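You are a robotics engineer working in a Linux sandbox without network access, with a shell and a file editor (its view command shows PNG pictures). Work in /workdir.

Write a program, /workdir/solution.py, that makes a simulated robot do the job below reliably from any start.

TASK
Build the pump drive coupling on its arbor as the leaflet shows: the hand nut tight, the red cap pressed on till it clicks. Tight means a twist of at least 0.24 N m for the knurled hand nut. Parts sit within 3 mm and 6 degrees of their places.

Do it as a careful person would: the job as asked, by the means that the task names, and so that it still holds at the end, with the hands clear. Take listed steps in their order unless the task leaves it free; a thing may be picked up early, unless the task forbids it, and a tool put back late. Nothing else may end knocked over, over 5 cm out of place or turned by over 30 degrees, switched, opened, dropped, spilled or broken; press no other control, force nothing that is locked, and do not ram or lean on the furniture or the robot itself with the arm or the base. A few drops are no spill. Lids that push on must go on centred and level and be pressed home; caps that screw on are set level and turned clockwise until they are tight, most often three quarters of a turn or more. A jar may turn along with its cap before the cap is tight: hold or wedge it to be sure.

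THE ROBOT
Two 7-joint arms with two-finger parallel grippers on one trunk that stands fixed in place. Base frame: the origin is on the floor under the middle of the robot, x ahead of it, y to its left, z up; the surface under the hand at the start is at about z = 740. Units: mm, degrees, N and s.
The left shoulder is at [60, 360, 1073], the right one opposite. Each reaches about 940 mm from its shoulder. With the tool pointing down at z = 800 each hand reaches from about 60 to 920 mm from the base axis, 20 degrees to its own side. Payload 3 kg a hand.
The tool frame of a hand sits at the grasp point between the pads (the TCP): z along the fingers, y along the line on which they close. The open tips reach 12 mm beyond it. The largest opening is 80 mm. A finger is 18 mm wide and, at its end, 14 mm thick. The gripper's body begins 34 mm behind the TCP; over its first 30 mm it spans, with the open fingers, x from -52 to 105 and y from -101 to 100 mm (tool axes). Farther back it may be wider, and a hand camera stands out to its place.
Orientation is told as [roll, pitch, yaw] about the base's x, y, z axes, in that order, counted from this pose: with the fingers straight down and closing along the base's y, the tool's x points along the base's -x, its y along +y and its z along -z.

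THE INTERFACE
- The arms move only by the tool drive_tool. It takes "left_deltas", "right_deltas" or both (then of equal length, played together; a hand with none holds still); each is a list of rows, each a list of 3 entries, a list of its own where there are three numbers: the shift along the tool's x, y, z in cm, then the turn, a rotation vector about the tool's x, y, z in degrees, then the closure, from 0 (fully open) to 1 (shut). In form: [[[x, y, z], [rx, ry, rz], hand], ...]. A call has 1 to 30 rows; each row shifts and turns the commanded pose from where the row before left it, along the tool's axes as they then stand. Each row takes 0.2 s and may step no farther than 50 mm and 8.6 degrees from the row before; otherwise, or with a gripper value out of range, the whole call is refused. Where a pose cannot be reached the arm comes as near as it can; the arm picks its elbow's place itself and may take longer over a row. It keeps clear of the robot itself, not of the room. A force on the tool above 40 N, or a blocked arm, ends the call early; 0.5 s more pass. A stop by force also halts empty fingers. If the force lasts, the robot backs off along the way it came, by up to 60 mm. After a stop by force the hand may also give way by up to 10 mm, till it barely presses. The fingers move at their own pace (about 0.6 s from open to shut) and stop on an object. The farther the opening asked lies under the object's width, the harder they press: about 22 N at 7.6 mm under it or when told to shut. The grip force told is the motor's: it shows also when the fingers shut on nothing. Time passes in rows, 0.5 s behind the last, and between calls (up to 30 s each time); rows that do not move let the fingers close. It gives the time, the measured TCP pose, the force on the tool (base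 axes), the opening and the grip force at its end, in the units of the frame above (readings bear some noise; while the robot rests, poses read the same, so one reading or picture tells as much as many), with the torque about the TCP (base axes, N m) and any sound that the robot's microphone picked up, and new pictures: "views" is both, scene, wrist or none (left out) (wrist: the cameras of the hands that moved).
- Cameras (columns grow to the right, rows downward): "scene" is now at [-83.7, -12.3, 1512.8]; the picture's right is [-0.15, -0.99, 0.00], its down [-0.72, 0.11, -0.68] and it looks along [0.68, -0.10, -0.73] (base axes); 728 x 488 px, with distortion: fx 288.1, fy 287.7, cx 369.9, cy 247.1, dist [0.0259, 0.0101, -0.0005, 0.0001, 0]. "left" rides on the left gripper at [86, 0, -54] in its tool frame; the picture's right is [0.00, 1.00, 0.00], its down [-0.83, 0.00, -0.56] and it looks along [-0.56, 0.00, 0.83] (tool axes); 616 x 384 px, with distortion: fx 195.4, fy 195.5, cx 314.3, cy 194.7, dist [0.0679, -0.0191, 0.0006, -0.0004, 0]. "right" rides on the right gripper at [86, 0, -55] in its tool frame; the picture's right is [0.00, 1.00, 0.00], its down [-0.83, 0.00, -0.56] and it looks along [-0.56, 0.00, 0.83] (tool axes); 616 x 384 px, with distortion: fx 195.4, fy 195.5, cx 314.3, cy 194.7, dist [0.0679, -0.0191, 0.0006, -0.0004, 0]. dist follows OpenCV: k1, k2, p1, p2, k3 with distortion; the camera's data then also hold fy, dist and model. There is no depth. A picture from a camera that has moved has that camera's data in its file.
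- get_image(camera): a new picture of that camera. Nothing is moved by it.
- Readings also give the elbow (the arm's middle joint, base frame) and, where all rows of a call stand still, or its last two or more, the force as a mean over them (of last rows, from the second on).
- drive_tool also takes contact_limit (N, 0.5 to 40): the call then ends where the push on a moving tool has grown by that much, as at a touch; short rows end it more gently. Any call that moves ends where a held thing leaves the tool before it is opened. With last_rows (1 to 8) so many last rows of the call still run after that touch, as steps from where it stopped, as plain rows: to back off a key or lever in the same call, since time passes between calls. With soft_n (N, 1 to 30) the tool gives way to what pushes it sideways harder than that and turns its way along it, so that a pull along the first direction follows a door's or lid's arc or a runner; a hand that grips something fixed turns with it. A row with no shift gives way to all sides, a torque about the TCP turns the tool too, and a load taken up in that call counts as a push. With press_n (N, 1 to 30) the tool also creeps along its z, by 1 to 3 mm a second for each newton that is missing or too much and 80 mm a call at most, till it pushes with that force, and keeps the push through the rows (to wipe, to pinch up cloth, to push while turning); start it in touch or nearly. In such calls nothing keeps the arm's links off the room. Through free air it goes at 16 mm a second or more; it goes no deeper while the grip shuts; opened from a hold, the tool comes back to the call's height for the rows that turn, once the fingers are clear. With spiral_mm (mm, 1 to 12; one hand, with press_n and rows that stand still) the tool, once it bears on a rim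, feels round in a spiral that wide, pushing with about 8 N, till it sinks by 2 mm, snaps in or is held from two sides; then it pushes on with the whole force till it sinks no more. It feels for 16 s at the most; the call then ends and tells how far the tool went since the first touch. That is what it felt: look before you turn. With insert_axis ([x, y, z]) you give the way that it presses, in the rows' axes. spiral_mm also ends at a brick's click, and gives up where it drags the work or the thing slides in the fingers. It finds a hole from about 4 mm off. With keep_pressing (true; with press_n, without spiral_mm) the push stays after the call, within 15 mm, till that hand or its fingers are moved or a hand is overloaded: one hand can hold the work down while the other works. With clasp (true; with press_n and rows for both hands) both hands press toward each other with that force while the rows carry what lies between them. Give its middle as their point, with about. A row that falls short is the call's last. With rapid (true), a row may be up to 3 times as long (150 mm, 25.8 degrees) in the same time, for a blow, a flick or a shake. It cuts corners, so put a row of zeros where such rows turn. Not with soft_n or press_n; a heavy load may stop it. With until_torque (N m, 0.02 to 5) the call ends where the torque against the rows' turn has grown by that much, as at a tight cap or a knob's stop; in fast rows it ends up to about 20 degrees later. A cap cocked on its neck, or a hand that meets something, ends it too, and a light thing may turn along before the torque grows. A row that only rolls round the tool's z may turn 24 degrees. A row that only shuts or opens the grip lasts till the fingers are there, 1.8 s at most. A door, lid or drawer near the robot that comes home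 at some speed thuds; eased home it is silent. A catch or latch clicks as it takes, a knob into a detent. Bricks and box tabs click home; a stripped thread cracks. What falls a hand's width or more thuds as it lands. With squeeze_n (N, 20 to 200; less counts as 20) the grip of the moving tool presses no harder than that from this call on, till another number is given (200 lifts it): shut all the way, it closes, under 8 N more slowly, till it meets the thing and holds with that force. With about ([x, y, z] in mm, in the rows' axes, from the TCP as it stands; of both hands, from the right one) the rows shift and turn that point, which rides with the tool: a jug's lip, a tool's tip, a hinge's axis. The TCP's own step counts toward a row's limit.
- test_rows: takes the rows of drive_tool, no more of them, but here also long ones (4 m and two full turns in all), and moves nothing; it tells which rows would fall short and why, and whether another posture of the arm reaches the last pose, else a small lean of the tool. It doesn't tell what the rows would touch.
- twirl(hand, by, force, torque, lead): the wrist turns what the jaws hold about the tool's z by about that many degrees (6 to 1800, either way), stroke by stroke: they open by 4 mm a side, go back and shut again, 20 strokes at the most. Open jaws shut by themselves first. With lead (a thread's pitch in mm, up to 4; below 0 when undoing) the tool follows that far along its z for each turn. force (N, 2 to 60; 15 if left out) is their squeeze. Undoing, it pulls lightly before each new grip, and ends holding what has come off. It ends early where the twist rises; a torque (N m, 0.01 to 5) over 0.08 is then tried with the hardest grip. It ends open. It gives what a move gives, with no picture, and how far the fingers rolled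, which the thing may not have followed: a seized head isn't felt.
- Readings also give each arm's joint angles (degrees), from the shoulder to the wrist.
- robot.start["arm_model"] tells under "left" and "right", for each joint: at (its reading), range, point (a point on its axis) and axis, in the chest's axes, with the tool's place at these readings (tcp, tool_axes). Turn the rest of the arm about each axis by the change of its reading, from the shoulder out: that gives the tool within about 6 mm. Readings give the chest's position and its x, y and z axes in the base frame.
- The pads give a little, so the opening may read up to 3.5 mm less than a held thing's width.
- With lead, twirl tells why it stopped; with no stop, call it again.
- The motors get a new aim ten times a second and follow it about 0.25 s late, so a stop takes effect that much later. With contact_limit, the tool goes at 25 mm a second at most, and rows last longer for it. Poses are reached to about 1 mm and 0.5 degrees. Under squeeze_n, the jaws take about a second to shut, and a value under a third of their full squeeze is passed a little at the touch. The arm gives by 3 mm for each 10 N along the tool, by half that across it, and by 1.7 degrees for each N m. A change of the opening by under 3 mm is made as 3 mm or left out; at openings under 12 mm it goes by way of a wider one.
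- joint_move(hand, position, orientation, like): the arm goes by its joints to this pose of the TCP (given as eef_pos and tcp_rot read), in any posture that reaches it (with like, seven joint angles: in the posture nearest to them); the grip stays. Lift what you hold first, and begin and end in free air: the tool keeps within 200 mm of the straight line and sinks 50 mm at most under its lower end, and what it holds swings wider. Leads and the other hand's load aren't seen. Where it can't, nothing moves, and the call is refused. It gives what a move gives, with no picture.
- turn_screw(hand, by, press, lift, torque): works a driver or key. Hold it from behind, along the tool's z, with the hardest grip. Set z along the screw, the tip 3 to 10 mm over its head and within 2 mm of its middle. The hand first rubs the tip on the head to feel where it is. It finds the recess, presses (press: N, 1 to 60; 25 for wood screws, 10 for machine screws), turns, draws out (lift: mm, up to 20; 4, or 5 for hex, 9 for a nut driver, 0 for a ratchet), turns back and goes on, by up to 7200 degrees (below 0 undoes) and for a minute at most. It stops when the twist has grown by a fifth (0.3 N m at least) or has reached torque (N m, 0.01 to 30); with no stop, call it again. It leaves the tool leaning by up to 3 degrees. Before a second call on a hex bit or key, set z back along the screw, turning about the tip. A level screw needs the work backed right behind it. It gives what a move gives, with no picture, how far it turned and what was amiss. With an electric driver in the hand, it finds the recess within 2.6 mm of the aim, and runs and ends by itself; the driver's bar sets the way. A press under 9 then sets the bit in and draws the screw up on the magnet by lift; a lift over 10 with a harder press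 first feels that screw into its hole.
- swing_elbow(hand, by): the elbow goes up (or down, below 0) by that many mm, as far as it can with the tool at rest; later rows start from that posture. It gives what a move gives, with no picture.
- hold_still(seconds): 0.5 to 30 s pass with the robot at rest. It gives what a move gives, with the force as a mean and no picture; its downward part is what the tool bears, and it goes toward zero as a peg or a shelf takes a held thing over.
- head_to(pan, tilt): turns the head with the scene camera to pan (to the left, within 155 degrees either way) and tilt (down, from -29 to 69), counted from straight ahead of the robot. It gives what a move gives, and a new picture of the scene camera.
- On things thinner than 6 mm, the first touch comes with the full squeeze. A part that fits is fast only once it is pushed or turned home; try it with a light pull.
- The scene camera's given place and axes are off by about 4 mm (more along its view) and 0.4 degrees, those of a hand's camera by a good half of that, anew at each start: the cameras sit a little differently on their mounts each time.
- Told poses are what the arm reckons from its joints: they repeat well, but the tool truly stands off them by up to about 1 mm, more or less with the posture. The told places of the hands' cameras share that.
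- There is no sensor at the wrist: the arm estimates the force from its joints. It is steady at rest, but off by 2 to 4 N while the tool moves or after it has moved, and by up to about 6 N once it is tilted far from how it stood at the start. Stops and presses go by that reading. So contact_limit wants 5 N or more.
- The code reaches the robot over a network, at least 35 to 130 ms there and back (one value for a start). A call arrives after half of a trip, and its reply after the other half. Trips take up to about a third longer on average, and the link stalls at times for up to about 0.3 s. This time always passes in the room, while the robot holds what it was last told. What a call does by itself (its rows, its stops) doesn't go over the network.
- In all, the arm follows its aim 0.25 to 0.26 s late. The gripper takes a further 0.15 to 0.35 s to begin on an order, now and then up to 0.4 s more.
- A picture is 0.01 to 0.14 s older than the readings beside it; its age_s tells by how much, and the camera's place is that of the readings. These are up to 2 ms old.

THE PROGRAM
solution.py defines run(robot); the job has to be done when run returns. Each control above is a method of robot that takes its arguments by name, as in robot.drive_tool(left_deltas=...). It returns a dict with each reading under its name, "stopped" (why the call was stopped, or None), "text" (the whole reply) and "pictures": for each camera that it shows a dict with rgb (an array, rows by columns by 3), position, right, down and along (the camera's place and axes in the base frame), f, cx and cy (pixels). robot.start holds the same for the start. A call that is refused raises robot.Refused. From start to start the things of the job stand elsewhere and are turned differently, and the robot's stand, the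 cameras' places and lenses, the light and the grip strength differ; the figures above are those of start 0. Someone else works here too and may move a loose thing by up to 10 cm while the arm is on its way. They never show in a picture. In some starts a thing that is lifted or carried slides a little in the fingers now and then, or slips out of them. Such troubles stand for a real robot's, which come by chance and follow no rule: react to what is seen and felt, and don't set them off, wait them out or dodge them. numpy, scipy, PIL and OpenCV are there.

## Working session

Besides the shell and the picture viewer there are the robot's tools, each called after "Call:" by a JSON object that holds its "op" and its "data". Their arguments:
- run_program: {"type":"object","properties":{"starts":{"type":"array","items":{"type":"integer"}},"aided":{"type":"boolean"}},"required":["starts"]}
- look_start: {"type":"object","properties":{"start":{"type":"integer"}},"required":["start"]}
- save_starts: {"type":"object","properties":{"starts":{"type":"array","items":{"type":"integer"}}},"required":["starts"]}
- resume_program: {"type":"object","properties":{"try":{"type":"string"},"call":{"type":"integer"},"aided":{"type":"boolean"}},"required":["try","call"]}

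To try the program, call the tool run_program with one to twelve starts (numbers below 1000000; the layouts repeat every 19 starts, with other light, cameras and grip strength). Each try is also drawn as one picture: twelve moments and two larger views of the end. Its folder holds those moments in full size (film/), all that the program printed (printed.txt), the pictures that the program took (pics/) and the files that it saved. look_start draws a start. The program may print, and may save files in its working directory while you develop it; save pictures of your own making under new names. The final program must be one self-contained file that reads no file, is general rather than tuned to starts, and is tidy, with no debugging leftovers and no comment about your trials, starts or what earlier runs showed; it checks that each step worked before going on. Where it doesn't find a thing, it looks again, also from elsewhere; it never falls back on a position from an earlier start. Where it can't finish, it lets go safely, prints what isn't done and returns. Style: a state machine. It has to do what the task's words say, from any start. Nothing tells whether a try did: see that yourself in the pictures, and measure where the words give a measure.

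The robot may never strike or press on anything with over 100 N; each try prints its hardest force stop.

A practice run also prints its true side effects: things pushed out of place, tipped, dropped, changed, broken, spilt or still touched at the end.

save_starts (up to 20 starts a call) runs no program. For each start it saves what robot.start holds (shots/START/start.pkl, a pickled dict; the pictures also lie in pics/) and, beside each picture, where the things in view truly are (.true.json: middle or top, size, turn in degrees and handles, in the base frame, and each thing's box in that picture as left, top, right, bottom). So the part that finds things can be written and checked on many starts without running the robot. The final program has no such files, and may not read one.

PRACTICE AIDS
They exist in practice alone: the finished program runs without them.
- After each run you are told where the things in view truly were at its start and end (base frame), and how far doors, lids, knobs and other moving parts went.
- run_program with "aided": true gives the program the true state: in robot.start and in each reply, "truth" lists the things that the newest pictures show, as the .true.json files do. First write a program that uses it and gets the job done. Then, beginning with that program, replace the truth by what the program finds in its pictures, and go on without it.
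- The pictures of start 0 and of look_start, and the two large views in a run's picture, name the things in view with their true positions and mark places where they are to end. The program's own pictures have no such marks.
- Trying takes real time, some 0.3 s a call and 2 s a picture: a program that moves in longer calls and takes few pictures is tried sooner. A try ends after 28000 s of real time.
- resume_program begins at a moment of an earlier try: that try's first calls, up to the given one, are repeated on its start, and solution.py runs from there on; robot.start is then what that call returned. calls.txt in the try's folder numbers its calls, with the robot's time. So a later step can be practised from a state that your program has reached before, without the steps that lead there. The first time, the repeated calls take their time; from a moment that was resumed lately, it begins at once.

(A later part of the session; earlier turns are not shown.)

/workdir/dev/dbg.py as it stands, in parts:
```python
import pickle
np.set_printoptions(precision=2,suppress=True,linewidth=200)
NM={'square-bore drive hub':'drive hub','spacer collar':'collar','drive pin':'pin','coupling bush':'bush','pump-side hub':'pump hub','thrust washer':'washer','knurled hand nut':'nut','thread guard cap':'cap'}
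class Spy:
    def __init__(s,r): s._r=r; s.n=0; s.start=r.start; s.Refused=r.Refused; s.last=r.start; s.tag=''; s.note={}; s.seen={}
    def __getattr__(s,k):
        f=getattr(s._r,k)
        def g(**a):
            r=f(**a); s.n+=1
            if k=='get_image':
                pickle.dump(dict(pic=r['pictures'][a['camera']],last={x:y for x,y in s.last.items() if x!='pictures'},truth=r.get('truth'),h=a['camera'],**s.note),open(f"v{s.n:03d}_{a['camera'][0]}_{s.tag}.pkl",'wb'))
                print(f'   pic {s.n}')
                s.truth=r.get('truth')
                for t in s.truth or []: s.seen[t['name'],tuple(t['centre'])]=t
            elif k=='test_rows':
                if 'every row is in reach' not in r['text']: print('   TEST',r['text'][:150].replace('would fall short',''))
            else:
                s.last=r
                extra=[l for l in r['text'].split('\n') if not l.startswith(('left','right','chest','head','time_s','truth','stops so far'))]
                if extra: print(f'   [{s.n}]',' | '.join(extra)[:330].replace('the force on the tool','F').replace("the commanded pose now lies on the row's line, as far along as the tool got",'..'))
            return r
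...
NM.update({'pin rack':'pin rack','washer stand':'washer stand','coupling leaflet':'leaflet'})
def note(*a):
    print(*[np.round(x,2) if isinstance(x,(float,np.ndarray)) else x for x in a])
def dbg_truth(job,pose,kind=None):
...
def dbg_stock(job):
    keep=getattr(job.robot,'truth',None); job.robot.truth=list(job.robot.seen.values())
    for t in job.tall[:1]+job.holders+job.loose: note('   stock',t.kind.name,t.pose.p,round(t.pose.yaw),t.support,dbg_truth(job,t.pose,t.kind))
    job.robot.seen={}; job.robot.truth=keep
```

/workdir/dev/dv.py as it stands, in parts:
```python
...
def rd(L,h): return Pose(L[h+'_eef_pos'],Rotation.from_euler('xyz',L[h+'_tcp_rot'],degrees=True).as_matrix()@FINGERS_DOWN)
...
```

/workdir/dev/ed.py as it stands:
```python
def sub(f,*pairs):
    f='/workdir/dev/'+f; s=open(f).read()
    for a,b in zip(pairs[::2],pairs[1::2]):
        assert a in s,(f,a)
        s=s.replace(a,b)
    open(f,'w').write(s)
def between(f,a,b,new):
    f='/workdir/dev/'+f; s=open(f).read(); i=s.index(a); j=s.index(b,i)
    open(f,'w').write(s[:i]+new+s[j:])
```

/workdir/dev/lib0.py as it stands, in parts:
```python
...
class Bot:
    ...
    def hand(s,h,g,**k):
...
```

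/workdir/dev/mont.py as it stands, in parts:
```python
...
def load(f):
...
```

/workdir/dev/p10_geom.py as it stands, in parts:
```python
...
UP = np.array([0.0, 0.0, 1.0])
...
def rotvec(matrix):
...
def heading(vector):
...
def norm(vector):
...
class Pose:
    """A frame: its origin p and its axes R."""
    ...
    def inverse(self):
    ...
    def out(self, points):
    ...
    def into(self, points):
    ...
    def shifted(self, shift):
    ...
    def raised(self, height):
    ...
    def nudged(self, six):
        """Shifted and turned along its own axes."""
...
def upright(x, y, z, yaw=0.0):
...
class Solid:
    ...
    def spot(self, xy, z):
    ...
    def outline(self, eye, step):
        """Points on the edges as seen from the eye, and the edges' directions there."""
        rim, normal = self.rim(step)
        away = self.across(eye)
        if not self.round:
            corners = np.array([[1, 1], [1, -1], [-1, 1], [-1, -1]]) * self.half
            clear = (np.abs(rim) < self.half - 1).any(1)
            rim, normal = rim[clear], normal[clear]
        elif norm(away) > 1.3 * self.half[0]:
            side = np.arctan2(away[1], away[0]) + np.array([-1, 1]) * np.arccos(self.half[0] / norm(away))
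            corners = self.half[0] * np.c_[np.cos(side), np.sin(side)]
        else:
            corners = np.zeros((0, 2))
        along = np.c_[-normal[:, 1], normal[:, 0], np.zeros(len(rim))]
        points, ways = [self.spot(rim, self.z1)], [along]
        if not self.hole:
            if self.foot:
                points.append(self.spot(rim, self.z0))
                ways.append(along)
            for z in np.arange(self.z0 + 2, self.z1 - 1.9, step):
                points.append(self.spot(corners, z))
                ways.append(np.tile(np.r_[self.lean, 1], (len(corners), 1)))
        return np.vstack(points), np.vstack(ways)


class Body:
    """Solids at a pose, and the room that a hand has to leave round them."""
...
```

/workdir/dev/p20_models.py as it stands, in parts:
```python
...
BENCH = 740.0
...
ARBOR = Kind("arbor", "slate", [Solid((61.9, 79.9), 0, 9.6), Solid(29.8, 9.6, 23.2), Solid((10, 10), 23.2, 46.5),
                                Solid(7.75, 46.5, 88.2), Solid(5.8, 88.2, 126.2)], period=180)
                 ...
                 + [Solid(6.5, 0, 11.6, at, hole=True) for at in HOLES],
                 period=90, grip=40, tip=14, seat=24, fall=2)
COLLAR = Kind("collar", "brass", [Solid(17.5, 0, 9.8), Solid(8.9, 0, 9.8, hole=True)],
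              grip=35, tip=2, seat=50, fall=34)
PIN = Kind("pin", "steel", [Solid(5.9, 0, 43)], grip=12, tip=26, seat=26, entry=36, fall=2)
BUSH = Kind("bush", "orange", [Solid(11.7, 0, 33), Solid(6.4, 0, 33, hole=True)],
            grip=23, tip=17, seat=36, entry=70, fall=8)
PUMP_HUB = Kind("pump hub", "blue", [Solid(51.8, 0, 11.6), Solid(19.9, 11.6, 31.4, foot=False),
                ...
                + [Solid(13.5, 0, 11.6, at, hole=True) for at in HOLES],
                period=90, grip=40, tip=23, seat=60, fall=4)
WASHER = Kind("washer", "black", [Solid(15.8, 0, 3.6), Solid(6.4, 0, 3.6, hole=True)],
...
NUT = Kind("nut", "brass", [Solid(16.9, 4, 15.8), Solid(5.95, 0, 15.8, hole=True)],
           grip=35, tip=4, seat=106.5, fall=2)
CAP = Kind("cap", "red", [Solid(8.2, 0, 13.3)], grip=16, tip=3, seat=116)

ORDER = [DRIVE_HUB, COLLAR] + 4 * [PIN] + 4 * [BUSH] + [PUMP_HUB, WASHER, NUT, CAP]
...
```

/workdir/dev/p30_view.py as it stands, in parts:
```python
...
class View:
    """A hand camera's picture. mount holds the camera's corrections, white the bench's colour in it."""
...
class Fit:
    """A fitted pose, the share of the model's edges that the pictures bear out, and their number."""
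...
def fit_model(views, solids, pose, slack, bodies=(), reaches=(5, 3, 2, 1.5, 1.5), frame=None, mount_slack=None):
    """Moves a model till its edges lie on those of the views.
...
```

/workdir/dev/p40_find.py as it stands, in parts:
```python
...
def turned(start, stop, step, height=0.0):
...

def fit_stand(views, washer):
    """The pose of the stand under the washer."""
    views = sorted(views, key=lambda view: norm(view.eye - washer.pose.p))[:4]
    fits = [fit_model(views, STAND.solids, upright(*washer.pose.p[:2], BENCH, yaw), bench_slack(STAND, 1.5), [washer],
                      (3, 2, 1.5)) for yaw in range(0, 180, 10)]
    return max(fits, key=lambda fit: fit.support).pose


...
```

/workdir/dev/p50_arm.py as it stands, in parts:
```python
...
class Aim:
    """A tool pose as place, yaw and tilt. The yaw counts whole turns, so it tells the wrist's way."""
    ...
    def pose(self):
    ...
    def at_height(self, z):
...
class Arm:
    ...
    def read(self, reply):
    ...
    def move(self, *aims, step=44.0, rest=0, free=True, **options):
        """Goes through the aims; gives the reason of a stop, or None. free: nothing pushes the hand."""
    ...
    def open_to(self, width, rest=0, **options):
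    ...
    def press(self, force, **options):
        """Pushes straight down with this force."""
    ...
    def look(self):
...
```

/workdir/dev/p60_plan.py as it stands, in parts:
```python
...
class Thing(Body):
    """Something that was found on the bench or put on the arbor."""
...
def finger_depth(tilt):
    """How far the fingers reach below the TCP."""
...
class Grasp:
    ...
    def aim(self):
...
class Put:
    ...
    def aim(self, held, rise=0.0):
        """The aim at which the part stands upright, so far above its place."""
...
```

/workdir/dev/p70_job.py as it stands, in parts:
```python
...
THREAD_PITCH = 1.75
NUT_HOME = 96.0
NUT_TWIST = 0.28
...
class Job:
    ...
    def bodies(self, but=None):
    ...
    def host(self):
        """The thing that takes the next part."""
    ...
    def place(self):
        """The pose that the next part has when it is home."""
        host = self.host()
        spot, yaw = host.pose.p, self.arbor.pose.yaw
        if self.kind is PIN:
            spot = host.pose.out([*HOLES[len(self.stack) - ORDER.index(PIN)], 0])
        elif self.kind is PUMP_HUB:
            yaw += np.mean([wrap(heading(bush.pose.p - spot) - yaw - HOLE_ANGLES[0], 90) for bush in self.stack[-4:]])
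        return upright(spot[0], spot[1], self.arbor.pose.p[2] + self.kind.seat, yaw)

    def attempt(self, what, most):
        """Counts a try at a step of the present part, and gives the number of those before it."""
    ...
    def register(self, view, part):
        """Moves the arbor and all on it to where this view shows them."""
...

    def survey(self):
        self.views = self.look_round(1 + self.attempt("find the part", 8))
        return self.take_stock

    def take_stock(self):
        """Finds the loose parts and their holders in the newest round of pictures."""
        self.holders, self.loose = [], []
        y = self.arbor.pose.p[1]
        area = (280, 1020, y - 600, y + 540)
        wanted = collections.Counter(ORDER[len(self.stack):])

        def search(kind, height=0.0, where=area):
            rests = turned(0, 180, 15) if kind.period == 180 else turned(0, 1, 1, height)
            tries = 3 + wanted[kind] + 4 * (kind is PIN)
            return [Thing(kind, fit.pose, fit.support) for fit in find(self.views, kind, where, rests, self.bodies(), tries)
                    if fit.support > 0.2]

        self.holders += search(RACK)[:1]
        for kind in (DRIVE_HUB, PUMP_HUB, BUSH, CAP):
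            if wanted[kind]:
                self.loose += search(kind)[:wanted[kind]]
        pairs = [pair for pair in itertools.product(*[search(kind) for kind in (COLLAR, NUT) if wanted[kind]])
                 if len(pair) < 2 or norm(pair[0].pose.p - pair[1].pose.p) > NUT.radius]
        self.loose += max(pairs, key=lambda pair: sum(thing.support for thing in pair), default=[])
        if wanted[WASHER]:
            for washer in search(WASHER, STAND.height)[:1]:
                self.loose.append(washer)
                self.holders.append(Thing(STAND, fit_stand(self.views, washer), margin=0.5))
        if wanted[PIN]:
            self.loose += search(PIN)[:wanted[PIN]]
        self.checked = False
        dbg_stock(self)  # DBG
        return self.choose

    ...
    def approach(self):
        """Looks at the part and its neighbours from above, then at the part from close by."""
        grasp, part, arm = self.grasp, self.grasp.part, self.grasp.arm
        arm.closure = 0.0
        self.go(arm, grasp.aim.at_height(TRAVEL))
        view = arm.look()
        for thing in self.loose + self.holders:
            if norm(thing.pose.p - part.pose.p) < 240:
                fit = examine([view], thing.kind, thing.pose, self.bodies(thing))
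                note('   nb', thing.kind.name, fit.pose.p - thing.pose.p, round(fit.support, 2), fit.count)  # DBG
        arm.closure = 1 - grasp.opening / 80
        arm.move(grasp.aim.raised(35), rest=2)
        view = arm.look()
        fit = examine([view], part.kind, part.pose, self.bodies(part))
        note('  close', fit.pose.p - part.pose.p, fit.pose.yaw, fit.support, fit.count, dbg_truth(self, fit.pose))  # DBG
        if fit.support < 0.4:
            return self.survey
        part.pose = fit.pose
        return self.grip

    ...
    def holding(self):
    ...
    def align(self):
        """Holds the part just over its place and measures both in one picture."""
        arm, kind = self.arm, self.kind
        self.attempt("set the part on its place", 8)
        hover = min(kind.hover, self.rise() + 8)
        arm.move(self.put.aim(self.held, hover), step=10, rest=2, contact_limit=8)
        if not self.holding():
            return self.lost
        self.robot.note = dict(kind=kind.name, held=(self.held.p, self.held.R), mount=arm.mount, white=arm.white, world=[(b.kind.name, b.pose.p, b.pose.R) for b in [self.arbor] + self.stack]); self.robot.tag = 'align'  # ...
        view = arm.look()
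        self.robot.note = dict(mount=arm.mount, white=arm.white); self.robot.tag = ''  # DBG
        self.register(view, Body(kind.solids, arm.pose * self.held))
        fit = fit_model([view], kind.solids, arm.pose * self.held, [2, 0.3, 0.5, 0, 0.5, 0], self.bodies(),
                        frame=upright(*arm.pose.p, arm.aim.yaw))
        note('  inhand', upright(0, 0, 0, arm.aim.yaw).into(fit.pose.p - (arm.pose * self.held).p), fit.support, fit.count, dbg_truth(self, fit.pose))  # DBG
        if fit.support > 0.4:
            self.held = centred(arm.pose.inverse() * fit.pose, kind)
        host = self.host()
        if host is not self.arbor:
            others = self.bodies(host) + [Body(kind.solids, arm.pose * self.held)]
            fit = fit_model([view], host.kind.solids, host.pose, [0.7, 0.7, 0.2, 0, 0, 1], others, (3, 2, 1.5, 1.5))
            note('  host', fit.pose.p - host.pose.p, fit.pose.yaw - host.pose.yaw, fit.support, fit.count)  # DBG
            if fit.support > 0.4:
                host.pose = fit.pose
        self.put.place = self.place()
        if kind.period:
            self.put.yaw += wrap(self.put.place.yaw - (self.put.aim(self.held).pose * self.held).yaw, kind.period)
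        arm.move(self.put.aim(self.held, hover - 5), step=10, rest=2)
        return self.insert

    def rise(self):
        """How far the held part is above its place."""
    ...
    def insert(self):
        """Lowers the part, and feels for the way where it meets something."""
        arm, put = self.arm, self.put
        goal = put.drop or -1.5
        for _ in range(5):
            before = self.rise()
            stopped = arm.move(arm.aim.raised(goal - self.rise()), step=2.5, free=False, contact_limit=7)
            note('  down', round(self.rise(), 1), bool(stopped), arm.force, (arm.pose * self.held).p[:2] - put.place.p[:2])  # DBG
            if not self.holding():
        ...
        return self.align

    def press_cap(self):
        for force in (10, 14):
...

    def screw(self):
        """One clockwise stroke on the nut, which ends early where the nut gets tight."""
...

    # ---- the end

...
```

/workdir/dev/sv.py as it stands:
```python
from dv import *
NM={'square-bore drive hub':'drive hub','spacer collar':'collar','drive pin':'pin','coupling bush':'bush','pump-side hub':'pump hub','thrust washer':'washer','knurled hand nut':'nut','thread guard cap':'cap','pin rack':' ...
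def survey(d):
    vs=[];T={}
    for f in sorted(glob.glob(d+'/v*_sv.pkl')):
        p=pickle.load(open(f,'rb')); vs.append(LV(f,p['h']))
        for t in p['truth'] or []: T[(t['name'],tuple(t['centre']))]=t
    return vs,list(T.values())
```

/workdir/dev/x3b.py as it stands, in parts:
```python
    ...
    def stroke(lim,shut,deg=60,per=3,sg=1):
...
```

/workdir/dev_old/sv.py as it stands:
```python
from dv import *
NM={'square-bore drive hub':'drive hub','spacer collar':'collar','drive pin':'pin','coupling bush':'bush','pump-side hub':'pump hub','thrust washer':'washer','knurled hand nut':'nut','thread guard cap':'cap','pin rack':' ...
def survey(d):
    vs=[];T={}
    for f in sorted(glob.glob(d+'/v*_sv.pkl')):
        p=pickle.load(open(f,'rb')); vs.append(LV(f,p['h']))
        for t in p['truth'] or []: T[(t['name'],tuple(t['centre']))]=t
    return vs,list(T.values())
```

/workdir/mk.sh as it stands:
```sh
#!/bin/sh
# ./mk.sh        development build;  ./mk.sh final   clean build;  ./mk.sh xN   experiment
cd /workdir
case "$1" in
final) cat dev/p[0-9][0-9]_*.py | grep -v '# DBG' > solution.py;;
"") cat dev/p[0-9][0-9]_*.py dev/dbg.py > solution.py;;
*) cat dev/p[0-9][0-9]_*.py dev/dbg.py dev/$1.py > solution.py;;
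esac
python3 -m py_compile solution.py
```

```bash
cd /workdir/dev && cat > al.py <<'E'
from sv import *
LAY=pickle.load(open('layouts.pkl','rb'))
KS={k.name:k for k in ORDER+[ARBOR]}
def cases(pat):
    for f in sorted(glob.glob('../runs/'+pat+'/v*_align.pkl')):
        d=pickle.load(open(f,'rb')); L=d['last']; h=d['h']; st=int(f.split('start')[1].split('/')[0])
        v=View(d['pic'],rd(L,h),L[h+'_width'],d['mount'],d['white']); kind=KS[d['kind']]
        world=[Thing(KS[n],Pose(p,R)) for n,p,R in d['world']]; held=Pose(*d['held'])
        A=np.array([t for t in LAY[st%19] if t['name']=='pin rack'][0]['centre'])-[90,255,10]
        T=[t for t in d['truth'] or [] if NM.get(t['name'])==kind.name]
        if not T: continue
        c=(v.hand*held).out(kind.height/2*UP); t=min(T,key=lambda t:norm(t['centre']-c))
        fit=fit_model([v],ARBOR.solids,upright(*world[0].pose.p[:2],BENCH,world[0].pose.yaw),[3,3,.5,0,0,.3],world[1:]+[Body(kind.solids,v.hand*held)],(7,5,3,2,1.5,1.5))
        yield f,st,v,kind,world,held,t,fit.pose.p-A if fit.count>40 else world[0].pose.p-A
E
cat > t11.py <<'E'
from al import *
res={}
for f,st,v,kind,world,held,t,off in cases('017*'):
    if t['tilt']>3 or (st==4 and 'v149' in f): continue
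    yaw=heading(v.hand.R[:,1])-90; F=upright(*v.hand.p,yaw); P=v.hand*held
    err=lambda p: F.R.T@(p.out((kind.height+.3)/2*UP)-off-t['centre'])
    e0=err(P)
    if abs(e0[2])>6: continue
    row=[e0]; sup=[]
    for sl in ([2,.3,.5,0,.5,0],[3,1,3,0,.5,0],[3,1,.1,0,0,0]):
        ft=fit_model([v],kind.solids,P,sl,world,(7,5,3,2,1.5,1.5),frame=F); row.append(err(ft.pose)); sup.append(ft.support)
    res.setdefault(kind.name,[]).append(np.r_[np.concatenate(row),sup])
    if st==5: print(f[-16:-10],kind.name,*[r.round(1) for r in row],np.round(sup,2))
for k,r in res.items():
    r=np.array(r); print(k,len(r),'\n  mean',r.mean(0).round(1),'\n  std ',r.std(0).round(1))
E
python3 t11.py; grep -h calib ../runs/017*/printed.txt | grep -v STATE
```

```text
v044_l drive hub [-0.2  0.6 -0.5] [-0.2  0.5 -0.3] [-0.2  0.5 -0.2] [-0.2  0.5 -0.4] [0.88 0.88 0.9 ]
v064_r collar [-4.  -1.5 -0.5] [-0.3 -0.8 -0.4] [-1.2  0.3  0.4] [-0.1 -0.  -0.5] [0.45 0.83 0.71]
v082_r pin [ 0.  -1.1 -0.6] [ 0.9 -1.  -0.6] [ 1.6 -0.  -0.7] [ 1.5 -0.  -0.6] [0.32 0.74 0.69]
v098_r pin [ 0.6 -1.8  0.6] [-0.2 -1.8  0.5] [ 1.3 -0.9 -1.2] [-0.4 -0.5  0.6] [0.28 0.61 0.63]
v115_l pin [ 0.8 -0.4  0.3] [ 0.  -0.4  0.2] [ 0.7  0.6 -0.4] [0.1 0.7 0.3] [0.73 0.5  0.52]
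v131_l pin [-0.3 -1.1 -0. ] [-0.2 -1.  -0. ] [ 0.8 -0.4 -0.2] [ 0.3 -0.5 -0. ] [0.51 0.65 0.71]
v148_r bush [-0.5 -1.2 -1.2] [ 1.8 -0.6 -1.1] [ 1.5 -0.1 -1. ] [ 1.7 -0.1 -1.1] [0.56 0.74 0.76]
v165_r bush [-2.4 -1.4 -1. ] [ 0.3 -0.5 -1.2] [-0.   0.1 -0.4] [ 0.3  0.  -1. ] [0.59 0.81 0.8 ]
v184_r bush [-4.2 -0.9 -0.5] [ 0.4 -0.8 -0.3] [ 1.1 -0.7 -0.6] [ 0.9 -0.7 -0.5] [0.64 0.74 0.74]
v201_r bush [ 2.4  2.  -0.8] [ 1.1  1.1 -0.9] [ 0.6  0.1 -0.3] [ 0.8  0.1 -0.8] [0.42 0.84 0.89]
v217_r pump hub [ 0.6 -1.4  0.3] [ 0.7 -0.3  0.5] [ 0.7 -0.3  0.6] [ 0.8 -0.3  0.4] [0.86 0.85 0.87]
v234_r washer [-0.1 -1.1 -0.6] [ 1.4 -0.7 -0.5] [0.7 0.3 0. ] [ 1.5  0.2 -0.6] [0.53 0.82 0.79]
v251_r nut [ 1.8 -0.5 -0.2] [ 1.5 -0.1 -0.1] [1.1 0.1 0.1] [ 1.6  0.1 -0.2] [0.81 0.88 0.88]
drive hub 6 
  mean [-0.1  0.1 -0.3 -0.3  0.  -0.2 -0.3 -0.  -0.2 -0.3 -0.1 -0.3  0.8  0.8  0.8] 
  std  [0.9 0.8 0.6 0.9 0.3 0.3 0.9 0.3 0.2 0.9 0.3 0.6 0.  0.  0.1]
collar 6 
  mean [-0.4 -0.8 -0.1  0.3 -0.3  0.1 -0.4  0.2  0.7  0.5  0.2 -0.   0.7  0.8  0.8] 
  std  [1.7 0.6 0.5 0.6 0.4 0.4 0.7 0.5 0.6 0.9 0.5 0.5 0.1 0.  0.1]
pin 21 
  mean [ 0.2 -0.5 -0.3  0.5 -0.5 -0.3  0.7  0.  -0.7  0.4 -0.  -0.3  0.5  0.7  0.7] 
  std  [0.9 1.1 0.8 0.7 1.  0.7 0.5 0.6 0.8 0.7 0.6 0.8 0.2 0.1 0.2]
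bush 20 
  mean [ 0.1 -0.  -0.4  0.4 -0.1 -0.5  0.3  0.  -0.4  0.3  0.  -0.4  0.6  0.8  0.8] 
  std  [1.6 1.3 0.5 0.6 0.8 0.5 0.7 0.3 0.8 0.6 0.3 0.5 0.2 0.1 0.1]
pump hub 5 
  mean [-0.  -0.6 -0.1  0.   0.1  0.2 -0.   0.1  0.2  0.1  0.1  0.   0.8  0.8  0.8] 
  std  [0.8 0.7 0.2 0.4 0.3 0.2 0.4 0.4 0.2 0.4 0.4 0.2 0.  0.  0. ]
washer 5 
  mean [-0.3 -0.4 -0.3  1.4 -0.4 -0.1  1.3 -0.1  0.   1.6 -0.1 -0.3  0.6  0.8  0.8] 
  std  [1.6 1.  0.4 1.1 0.7 0.4 1.3 0.5 0.4 1.  0.5 0.4 0.1 0.  0.1]
nut 5 
  mean [ 1.1 -0.6 -0.2  1.  -0.3  0.   0.7  0.   0.3  1.3  0.  -0.1  0.7  0.8  0.8] 
  std  [0.7 0.8 0.7 0.6 0.5 0.5 0.5 0.1 0.4 0.9 0.1 0.7 0.1 0.1 0.1]
cap 4 
  mean [-0.6  0.2 -0.4 -0.1  0.2 -0.3 -0.9  0.3  0.3 -0.   0.3 -0.4  0.8  0.9  0.8] 
  std  [0.6 0.4 0.7 1.1 0.2 0.7 0.6 0.1 0.4 1.1 0.1 0.7 0.2 0.1 0.2]
  calib [635.13  36.59 739.88] 0.05 0.72 [ 1.11 -0.12 -0.03 -0.4   0.04  0.01]
  calib [635.38  34.55 739.86] -0.05 0.81 [ 0.26 -1.36 -1.18 -0.02  0.14  0.08]
  calib [634.37 -64.72 739.71] -0.27 0.86 [-1.96 -1.04 -1.41 -0.17 -0.07 -0.01]
  calib [635.39 -64.87 739.53] 0.15 0.86 [ 0.82 -1.61 -5.12  0.03  0.24  0.15]
  calib [686.47 -63.84 740.61] 0.14 0.77 [ 1.17  1.01  3.97 -0.48  0.06  0.02]
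  calib [684.65 -65.2  740.64] 0.05 0.82 [-1.01 -0.97 -0.   -0.1   0.19  0.14]
  calib [635.31  83.99 740.5 ] -0.05 0.73 [ 0.16  0.65  3.91 -0.29 -0.04 -0.03]
  calib [635.02  84.71 740.55] -0.08 0.76 [ 0.62  0.22  1.24 -0.04  0.03  0.01]
  calib [633.84 -16.67 740.  ] -0.29 0.88 [ 3.   -0.9  -1.58 -0.38  0.13  0.03]
  calib [635.33 -14.58 740.09] -0.06 0.82 [ 0.28  1.65  3.1  -0.14  0.03  0.02]
  calib [634.06 -66.57 740.27] -0.13 0.81 [ 0.18 -0.43 -2.02 -0.14  0.19  0.12]
  calib [634.5  -64.3  740.44] -0.43 0.78 [-0.9  -2.38  2.5  -0.18  0.02  0.03]
```

```bash
cd /workdir; for k in "drive hub" collar pin bush "pump hub" washer nut cap; do echo "$k: inserts $(cat runs/017_start[12356]/printed.txt | grep -c "STATE insert $k") spirals $(cat runs/017_start[12356]/printed.txt | awk -v k="STATE insert $k" '/^STATE/{on=index($0,k)==1} on&&/^  spiral/{printf "%s ",$2}')"; done; python3 - <<'E'
import pickle,glob
for d in sorted(glob.glob('/workdir/runs/017*')):
    o={}
    for f in glob.glob(d+'/v*_align.pkl'):
        p=pickle.load(open(f,'rb')); o.setdefault(p['h'],[]).append(p['last'][p['h']+'_finger_force'])
    print({k:(min(v),max(v)) for k,v in o.items()})
E
cd dev; python3 - <<'E'
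from ed import *
sub('p10_geom.py','''        points, ways = [self.spot(rim, self.z1)], [along]
        if not self.hole:
            if self.foot:
                points.append(self.spot(rim, self.z0))
                ways.append(along)
            for z''','''        points = [self.spot(rim, z) for z in (self.z1, self.z0)[:1 + self.foot]]
        ways = [along] * len(points)
        if not self.hole:
            for z''')
sub('p20_models.py',"grip=12, tip=26,","grip=12, tip=15,","grip=23, tip=17,","grip=23, tip=9,","grip=40, tip=23,","grip=40, tip=14,","grip=16, tip=3,","grip=16, tip=2,")
sub('p40_find.py','''def fit_stand(''','''def find_in_hand(view, kind, held, bodies):
    """Fits a held part, which may have slid or swung in the fingers; the fit's pose is in the tool's frame."""
    frame = upright(*view.hand.p, heading(view.hand.R[:, 1]) - 90)

    def trial(x, z, swing):
        start = frame.nudged([x, 0, z, 0, swing, 0]) * frame.inverse() * view.hand * held
        fit = fit_model([view], kind.solids, start, [3, 1, 3, 0, 2 if swing else 0.5, 0], bodies, (6, 4, 2, 1.5), frame)
        fit.support *= (1 - 0.004 * np.hypot(x, z) - 0.003 * abs(swing)) * min(1, fit.count / 15)
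        return fit

    fits = [trial(x, z, 0) for x in (0, -5, 5) for z in range(4, -25, -4)]
    if max(fit.support for fit in fits) < 0.6:
        fits += [trial(x, z, side * swing) for x in (0, -6, 6) for z in (0, -6, -12, -18)
                 for side in (-1, 1) for swing in (5, 10, 16, 24, 32, 42)]
    best = max(fits, key=lambda fit: fit.support)
    return Fit(view.hand.inverse() * best.pose, best.support, best.count)


def fit_stand(''')
between('p70_job.py',"        fit = fit_model([view], kind.solids, arm.pose * self.held, [2,","        host = self.host()\n        if host is not",'''        fit = find_in_hand(view, kind, self.held, self.bodies())
        note('  inhand', upright(0, 0, 0, arm.aim.yaw).into((arm.pose * fit.pose).p - (arm.pose * self.held).p), rotvec(fit.pose.R @ self.held.R.T)[1], fit.support, fit.count, dbg_truth(self, arm.pose * fit.pose))  # DBG
        if fit.support > 0.4:
            self.held = fit.pose
''')
sub('p70_job.py',"        arm.move(self.put.aim(self.held, hover - 5), step=10, rest=2)","        arm.move(self.put.aim(self.held, self.rise()), step=10, rest=2)")
between('p70_job.py',"        goal = put.drop or -1.5","    def press_cap",'''        felt = []
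        while self.rise() > put.drop + 2.5:
            before = self.rise()
            stopped = arm.move(arm.aim.raised((put.drop or -1.5) - before), step=2.5, free=False, contact_limit=7)
            note('  down', round(self.rise(), 1), bool(stopped), arm.force, (arm.pose * self.held).p[:2] - put.place.p[:2])  # DBG
            if not self.holding():
                return self.lost
            if before - self.rise() < 1.5 and self.rise() > put.drop + 2.5:
                if felt and felt[-1] - self.rise() < 5:
                    return self.align
                felt.append(self.rise())
                arm.press(8, spiral_mm=3)
                note('  spiral', round(self.rise(), 1), arm.force, (arm.pose * self.held).p[:2] - put.place.p[:2])  # DBG
        return self.press_cap if self.kind is CAP else self.release

''')
between('p70_job.py',"    def screw(self):","    # ---- the end",'''    def stroke(self, angle, **options):
        """Grips the nut, turns it clockwise and lets go; gives the angle turned."""
        arm, nut = self.arm, self.nut
        start = Aim(nut.pose.p + (NUT.tip + finger_depth(0)) * UP,
                    heading(nut.pose.p - arm.shoulder) - 45 * arm.side + angle / 2)
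        arm.closure = 1 - (NUT.grip + 14) / 80
        arm.move(start.at_height(arm.aim.p[2]), start, rest=1)
        arm.open_to(0)
        room = max(0.0, nut.pose.p[2] - self.arbor.pose.p[2] - NUT_HOME)
        arm.move(Aim(start.p - min(room, THREAD_PITCH * angle / 360) * UP, start.yaw - angle), free=False, **options)
        angle = start.yaw - arm.aim.yaw
        note('  stroke', angle, nut.pose.p[2] - BENCH, arm.width, arm.force, arm.torque)  # DBG
        pull = np.clip(0.06 * arm.force, -0.6, 0.6) * [1, 1, 0]
        nut.pose = nut.pose.shifted(pull - min(room, THREAD_PITCH * angle / 360) * UP)
        arm.open_to(NUT.grip + 14)
        return angle

    def screw(self):
        """Runs the nut down its thread."""
        while self.nut.pose.p[2] - self.arbor.pose.p[2] > NUT_HOME + 0.1:
            self.stroke(220)
        return self.tighten

    def tighten(self):
        """Turns the nut till it stands against the asked twist, and sees that it is down."""
        self.attempt("tighten the nut", 8)
        self.stroke(150)
        tight = all(self.stroke(60, until_torque=NUT_TWIST) < 40 for _ in range(2))
        self.arm.move(self.arm.aim.raised(40), step=10, rest=2)
        view = self.arm.look()
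        self.register(view, self.nut)
        fit = fit_model([view], NUT.solids, self.place().raised(NUT_HOME - NUT.seat), [0.3, 0.3, 2, 0, 0, 0], self.bodies())
        note('  nut', tight, fit.pose.p - self.arbor.pose.p, fit.support, dbg_truth(self, fit.pose))  # DBG
        if not tight:
            return self.tighten
        self.stack.append(self.nut)
        return self.choose

''')
sub('p70_job.py','''                note('   nb', thing.kind.name, fit.pose.p - thing.pose.p, round(fit.support, 2), fit.count)  # DBG
''','''                note('   nb', thing.kind.name, fit.pose.p - thing.pose.p, round(fit.support, 2), fit.count)  # DBG
                if fit.count >= 12 and fit.support < 0.15 and not self.fresh:
                    return self.survey
        self.fresh = False
''',"        self.checked = False\n","        self.fresh = True\n")
sub('dbg.py',"def note(*a):\n    print(","def note(*a):\n    log(","import pickle\n","import pickle,builtins\ndef log(*a): builtins.print(*a,file=open('log.txt','a'))\n","print(f'   pic","log(f'   pic","print('   TEST","log('   TEST","if extra: print(","if extra: log(",
"    job.robot.seen={}; job.robot.truth=keep","    for t in job.robot.truth:\n        if t['tilt']>5: note('   TILTED',t)\n    job.robot.seen={}; job.robot.truth=keep",
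"s.last=r\n","s.last=r\n                if 'thud' in r['text'] or 'left the tool' in r['text']: s.seen={}; log('   DROP at',r['left_eef_pos'],r['right_eef_pos'])\n")
sub('p70_job.py',"    def survey(self):\n","    def survey(self):\n        self.robot.seen = {}; self.robot.tag = 'sv'  # DBG\n","        dbg_stock(self)  # DBG","        dbg_stock(self); self.robot.tag = ''  # DBG")
E
cd ..; ./mk.sh
cat > dev/rep.py <<'E'
import sys,glob,re
for d in sorted(glob.glob('/workdir/runs/'+sys.argv[1]+'*'),key=lambda d:int(d.split('start')[1])):
    try: L=open(d+'/log.txt').read().split('\n')
    except: continue
    out=[]; st=''; 
    for l in L:
        if l.startswith('STATE'):
            p=l.split(); st=' '.join(p[2:-1])
            if p[1] not in('find_arbor','calibrate','take_stock','choose','approach','grip','carry','align','insert','release','inspect','screw','tighten','press_cap','finish'): out.append(p[1].upper()+':'+st)
        elif 'DROP' in l: out.append(l.strip())
        elif 'TILTED' in l:
            t=eval(l.split('TILTED')[1]); out.append(f"tilted {t['name']} {t['centre']} {t['tilt']}")
        elif l.startswith('  spiral'): out.append(f'sp:{st}>{l.split()[1]}')
        elif l.startswith('  inhand'):
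            v=[float(x) for x in re.findall(r'-?\d+\.?\d*',l)]
            if abs(v[0])>4.5 or abs(v[2])>3 or abs(v[3])>2.5 or v[4]<.5 or (len(v)>8 and max(map(abs,v[6:9]))>3.5): out.append(f'[{st} '+re.sub(r' +',' ',l[9:])+']')
        elif l.startswith('  nut'): out.append('nut '+l.split()[1])
        elif 'passed its limit' in l or 'blocked' in l or 'crack' in l or 'short' in l and 'TEST' not in l: out.append('!!'+st+l[:90])
        elif l.startswith('  inspect'):
            v=[float(x) for x in re.findall(r'-?\d+\.?\d*',l)]
            if abs(v[2])>1.8 or v[4]<.5: out.append(f'[insp {st} z{v[2]} s{v[4]} n{v[5]}]')
        elif l.startswith('  close'):
            v=[float(x) for x in re.findall(r'-?\d+\.?\d*',l)]
            if v[4]<.5: out.append(f'[close {st} s{v[4]} n{v[5]}]')
    print(d.split('/')[-1],'|',' '.join(out),'|',open(d+'/printed.txt').read().strip()[-150:])
E
```

```text
drive hub: inserts 5 spirals -1.0 -0.3 0.3 
collar: inserts 5 spirals 30.1 28.7 
pin: inserts 20 spirals -0.7 -1.6 
bush: inserts 20 spirals 
pump hub: inserts 5 spirals 
washer: inserts 5 spirals 2.1 3.2 
nut: inserts 5 spirals 
cap: inserts 5 spirals 2.1 11.2 9.7 9.5 -6.9 
{'left': (34.8, 35.4), 'right': (34.4, 35.7)}
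{'right': (25.5, 26.1), 'left': (25.3, 26.0)}
{'right': (20.3, 21.3), 'left': (20.5, 20.8)}
{'right': (32.8, 33.6), 'left': (32.9, 33.6)}
{'left': (26.7, 27.4), 'right': (26.0, 27.3)}
{'right': (41.6, 42.4), 'left': (41.7, 42.4)}
```

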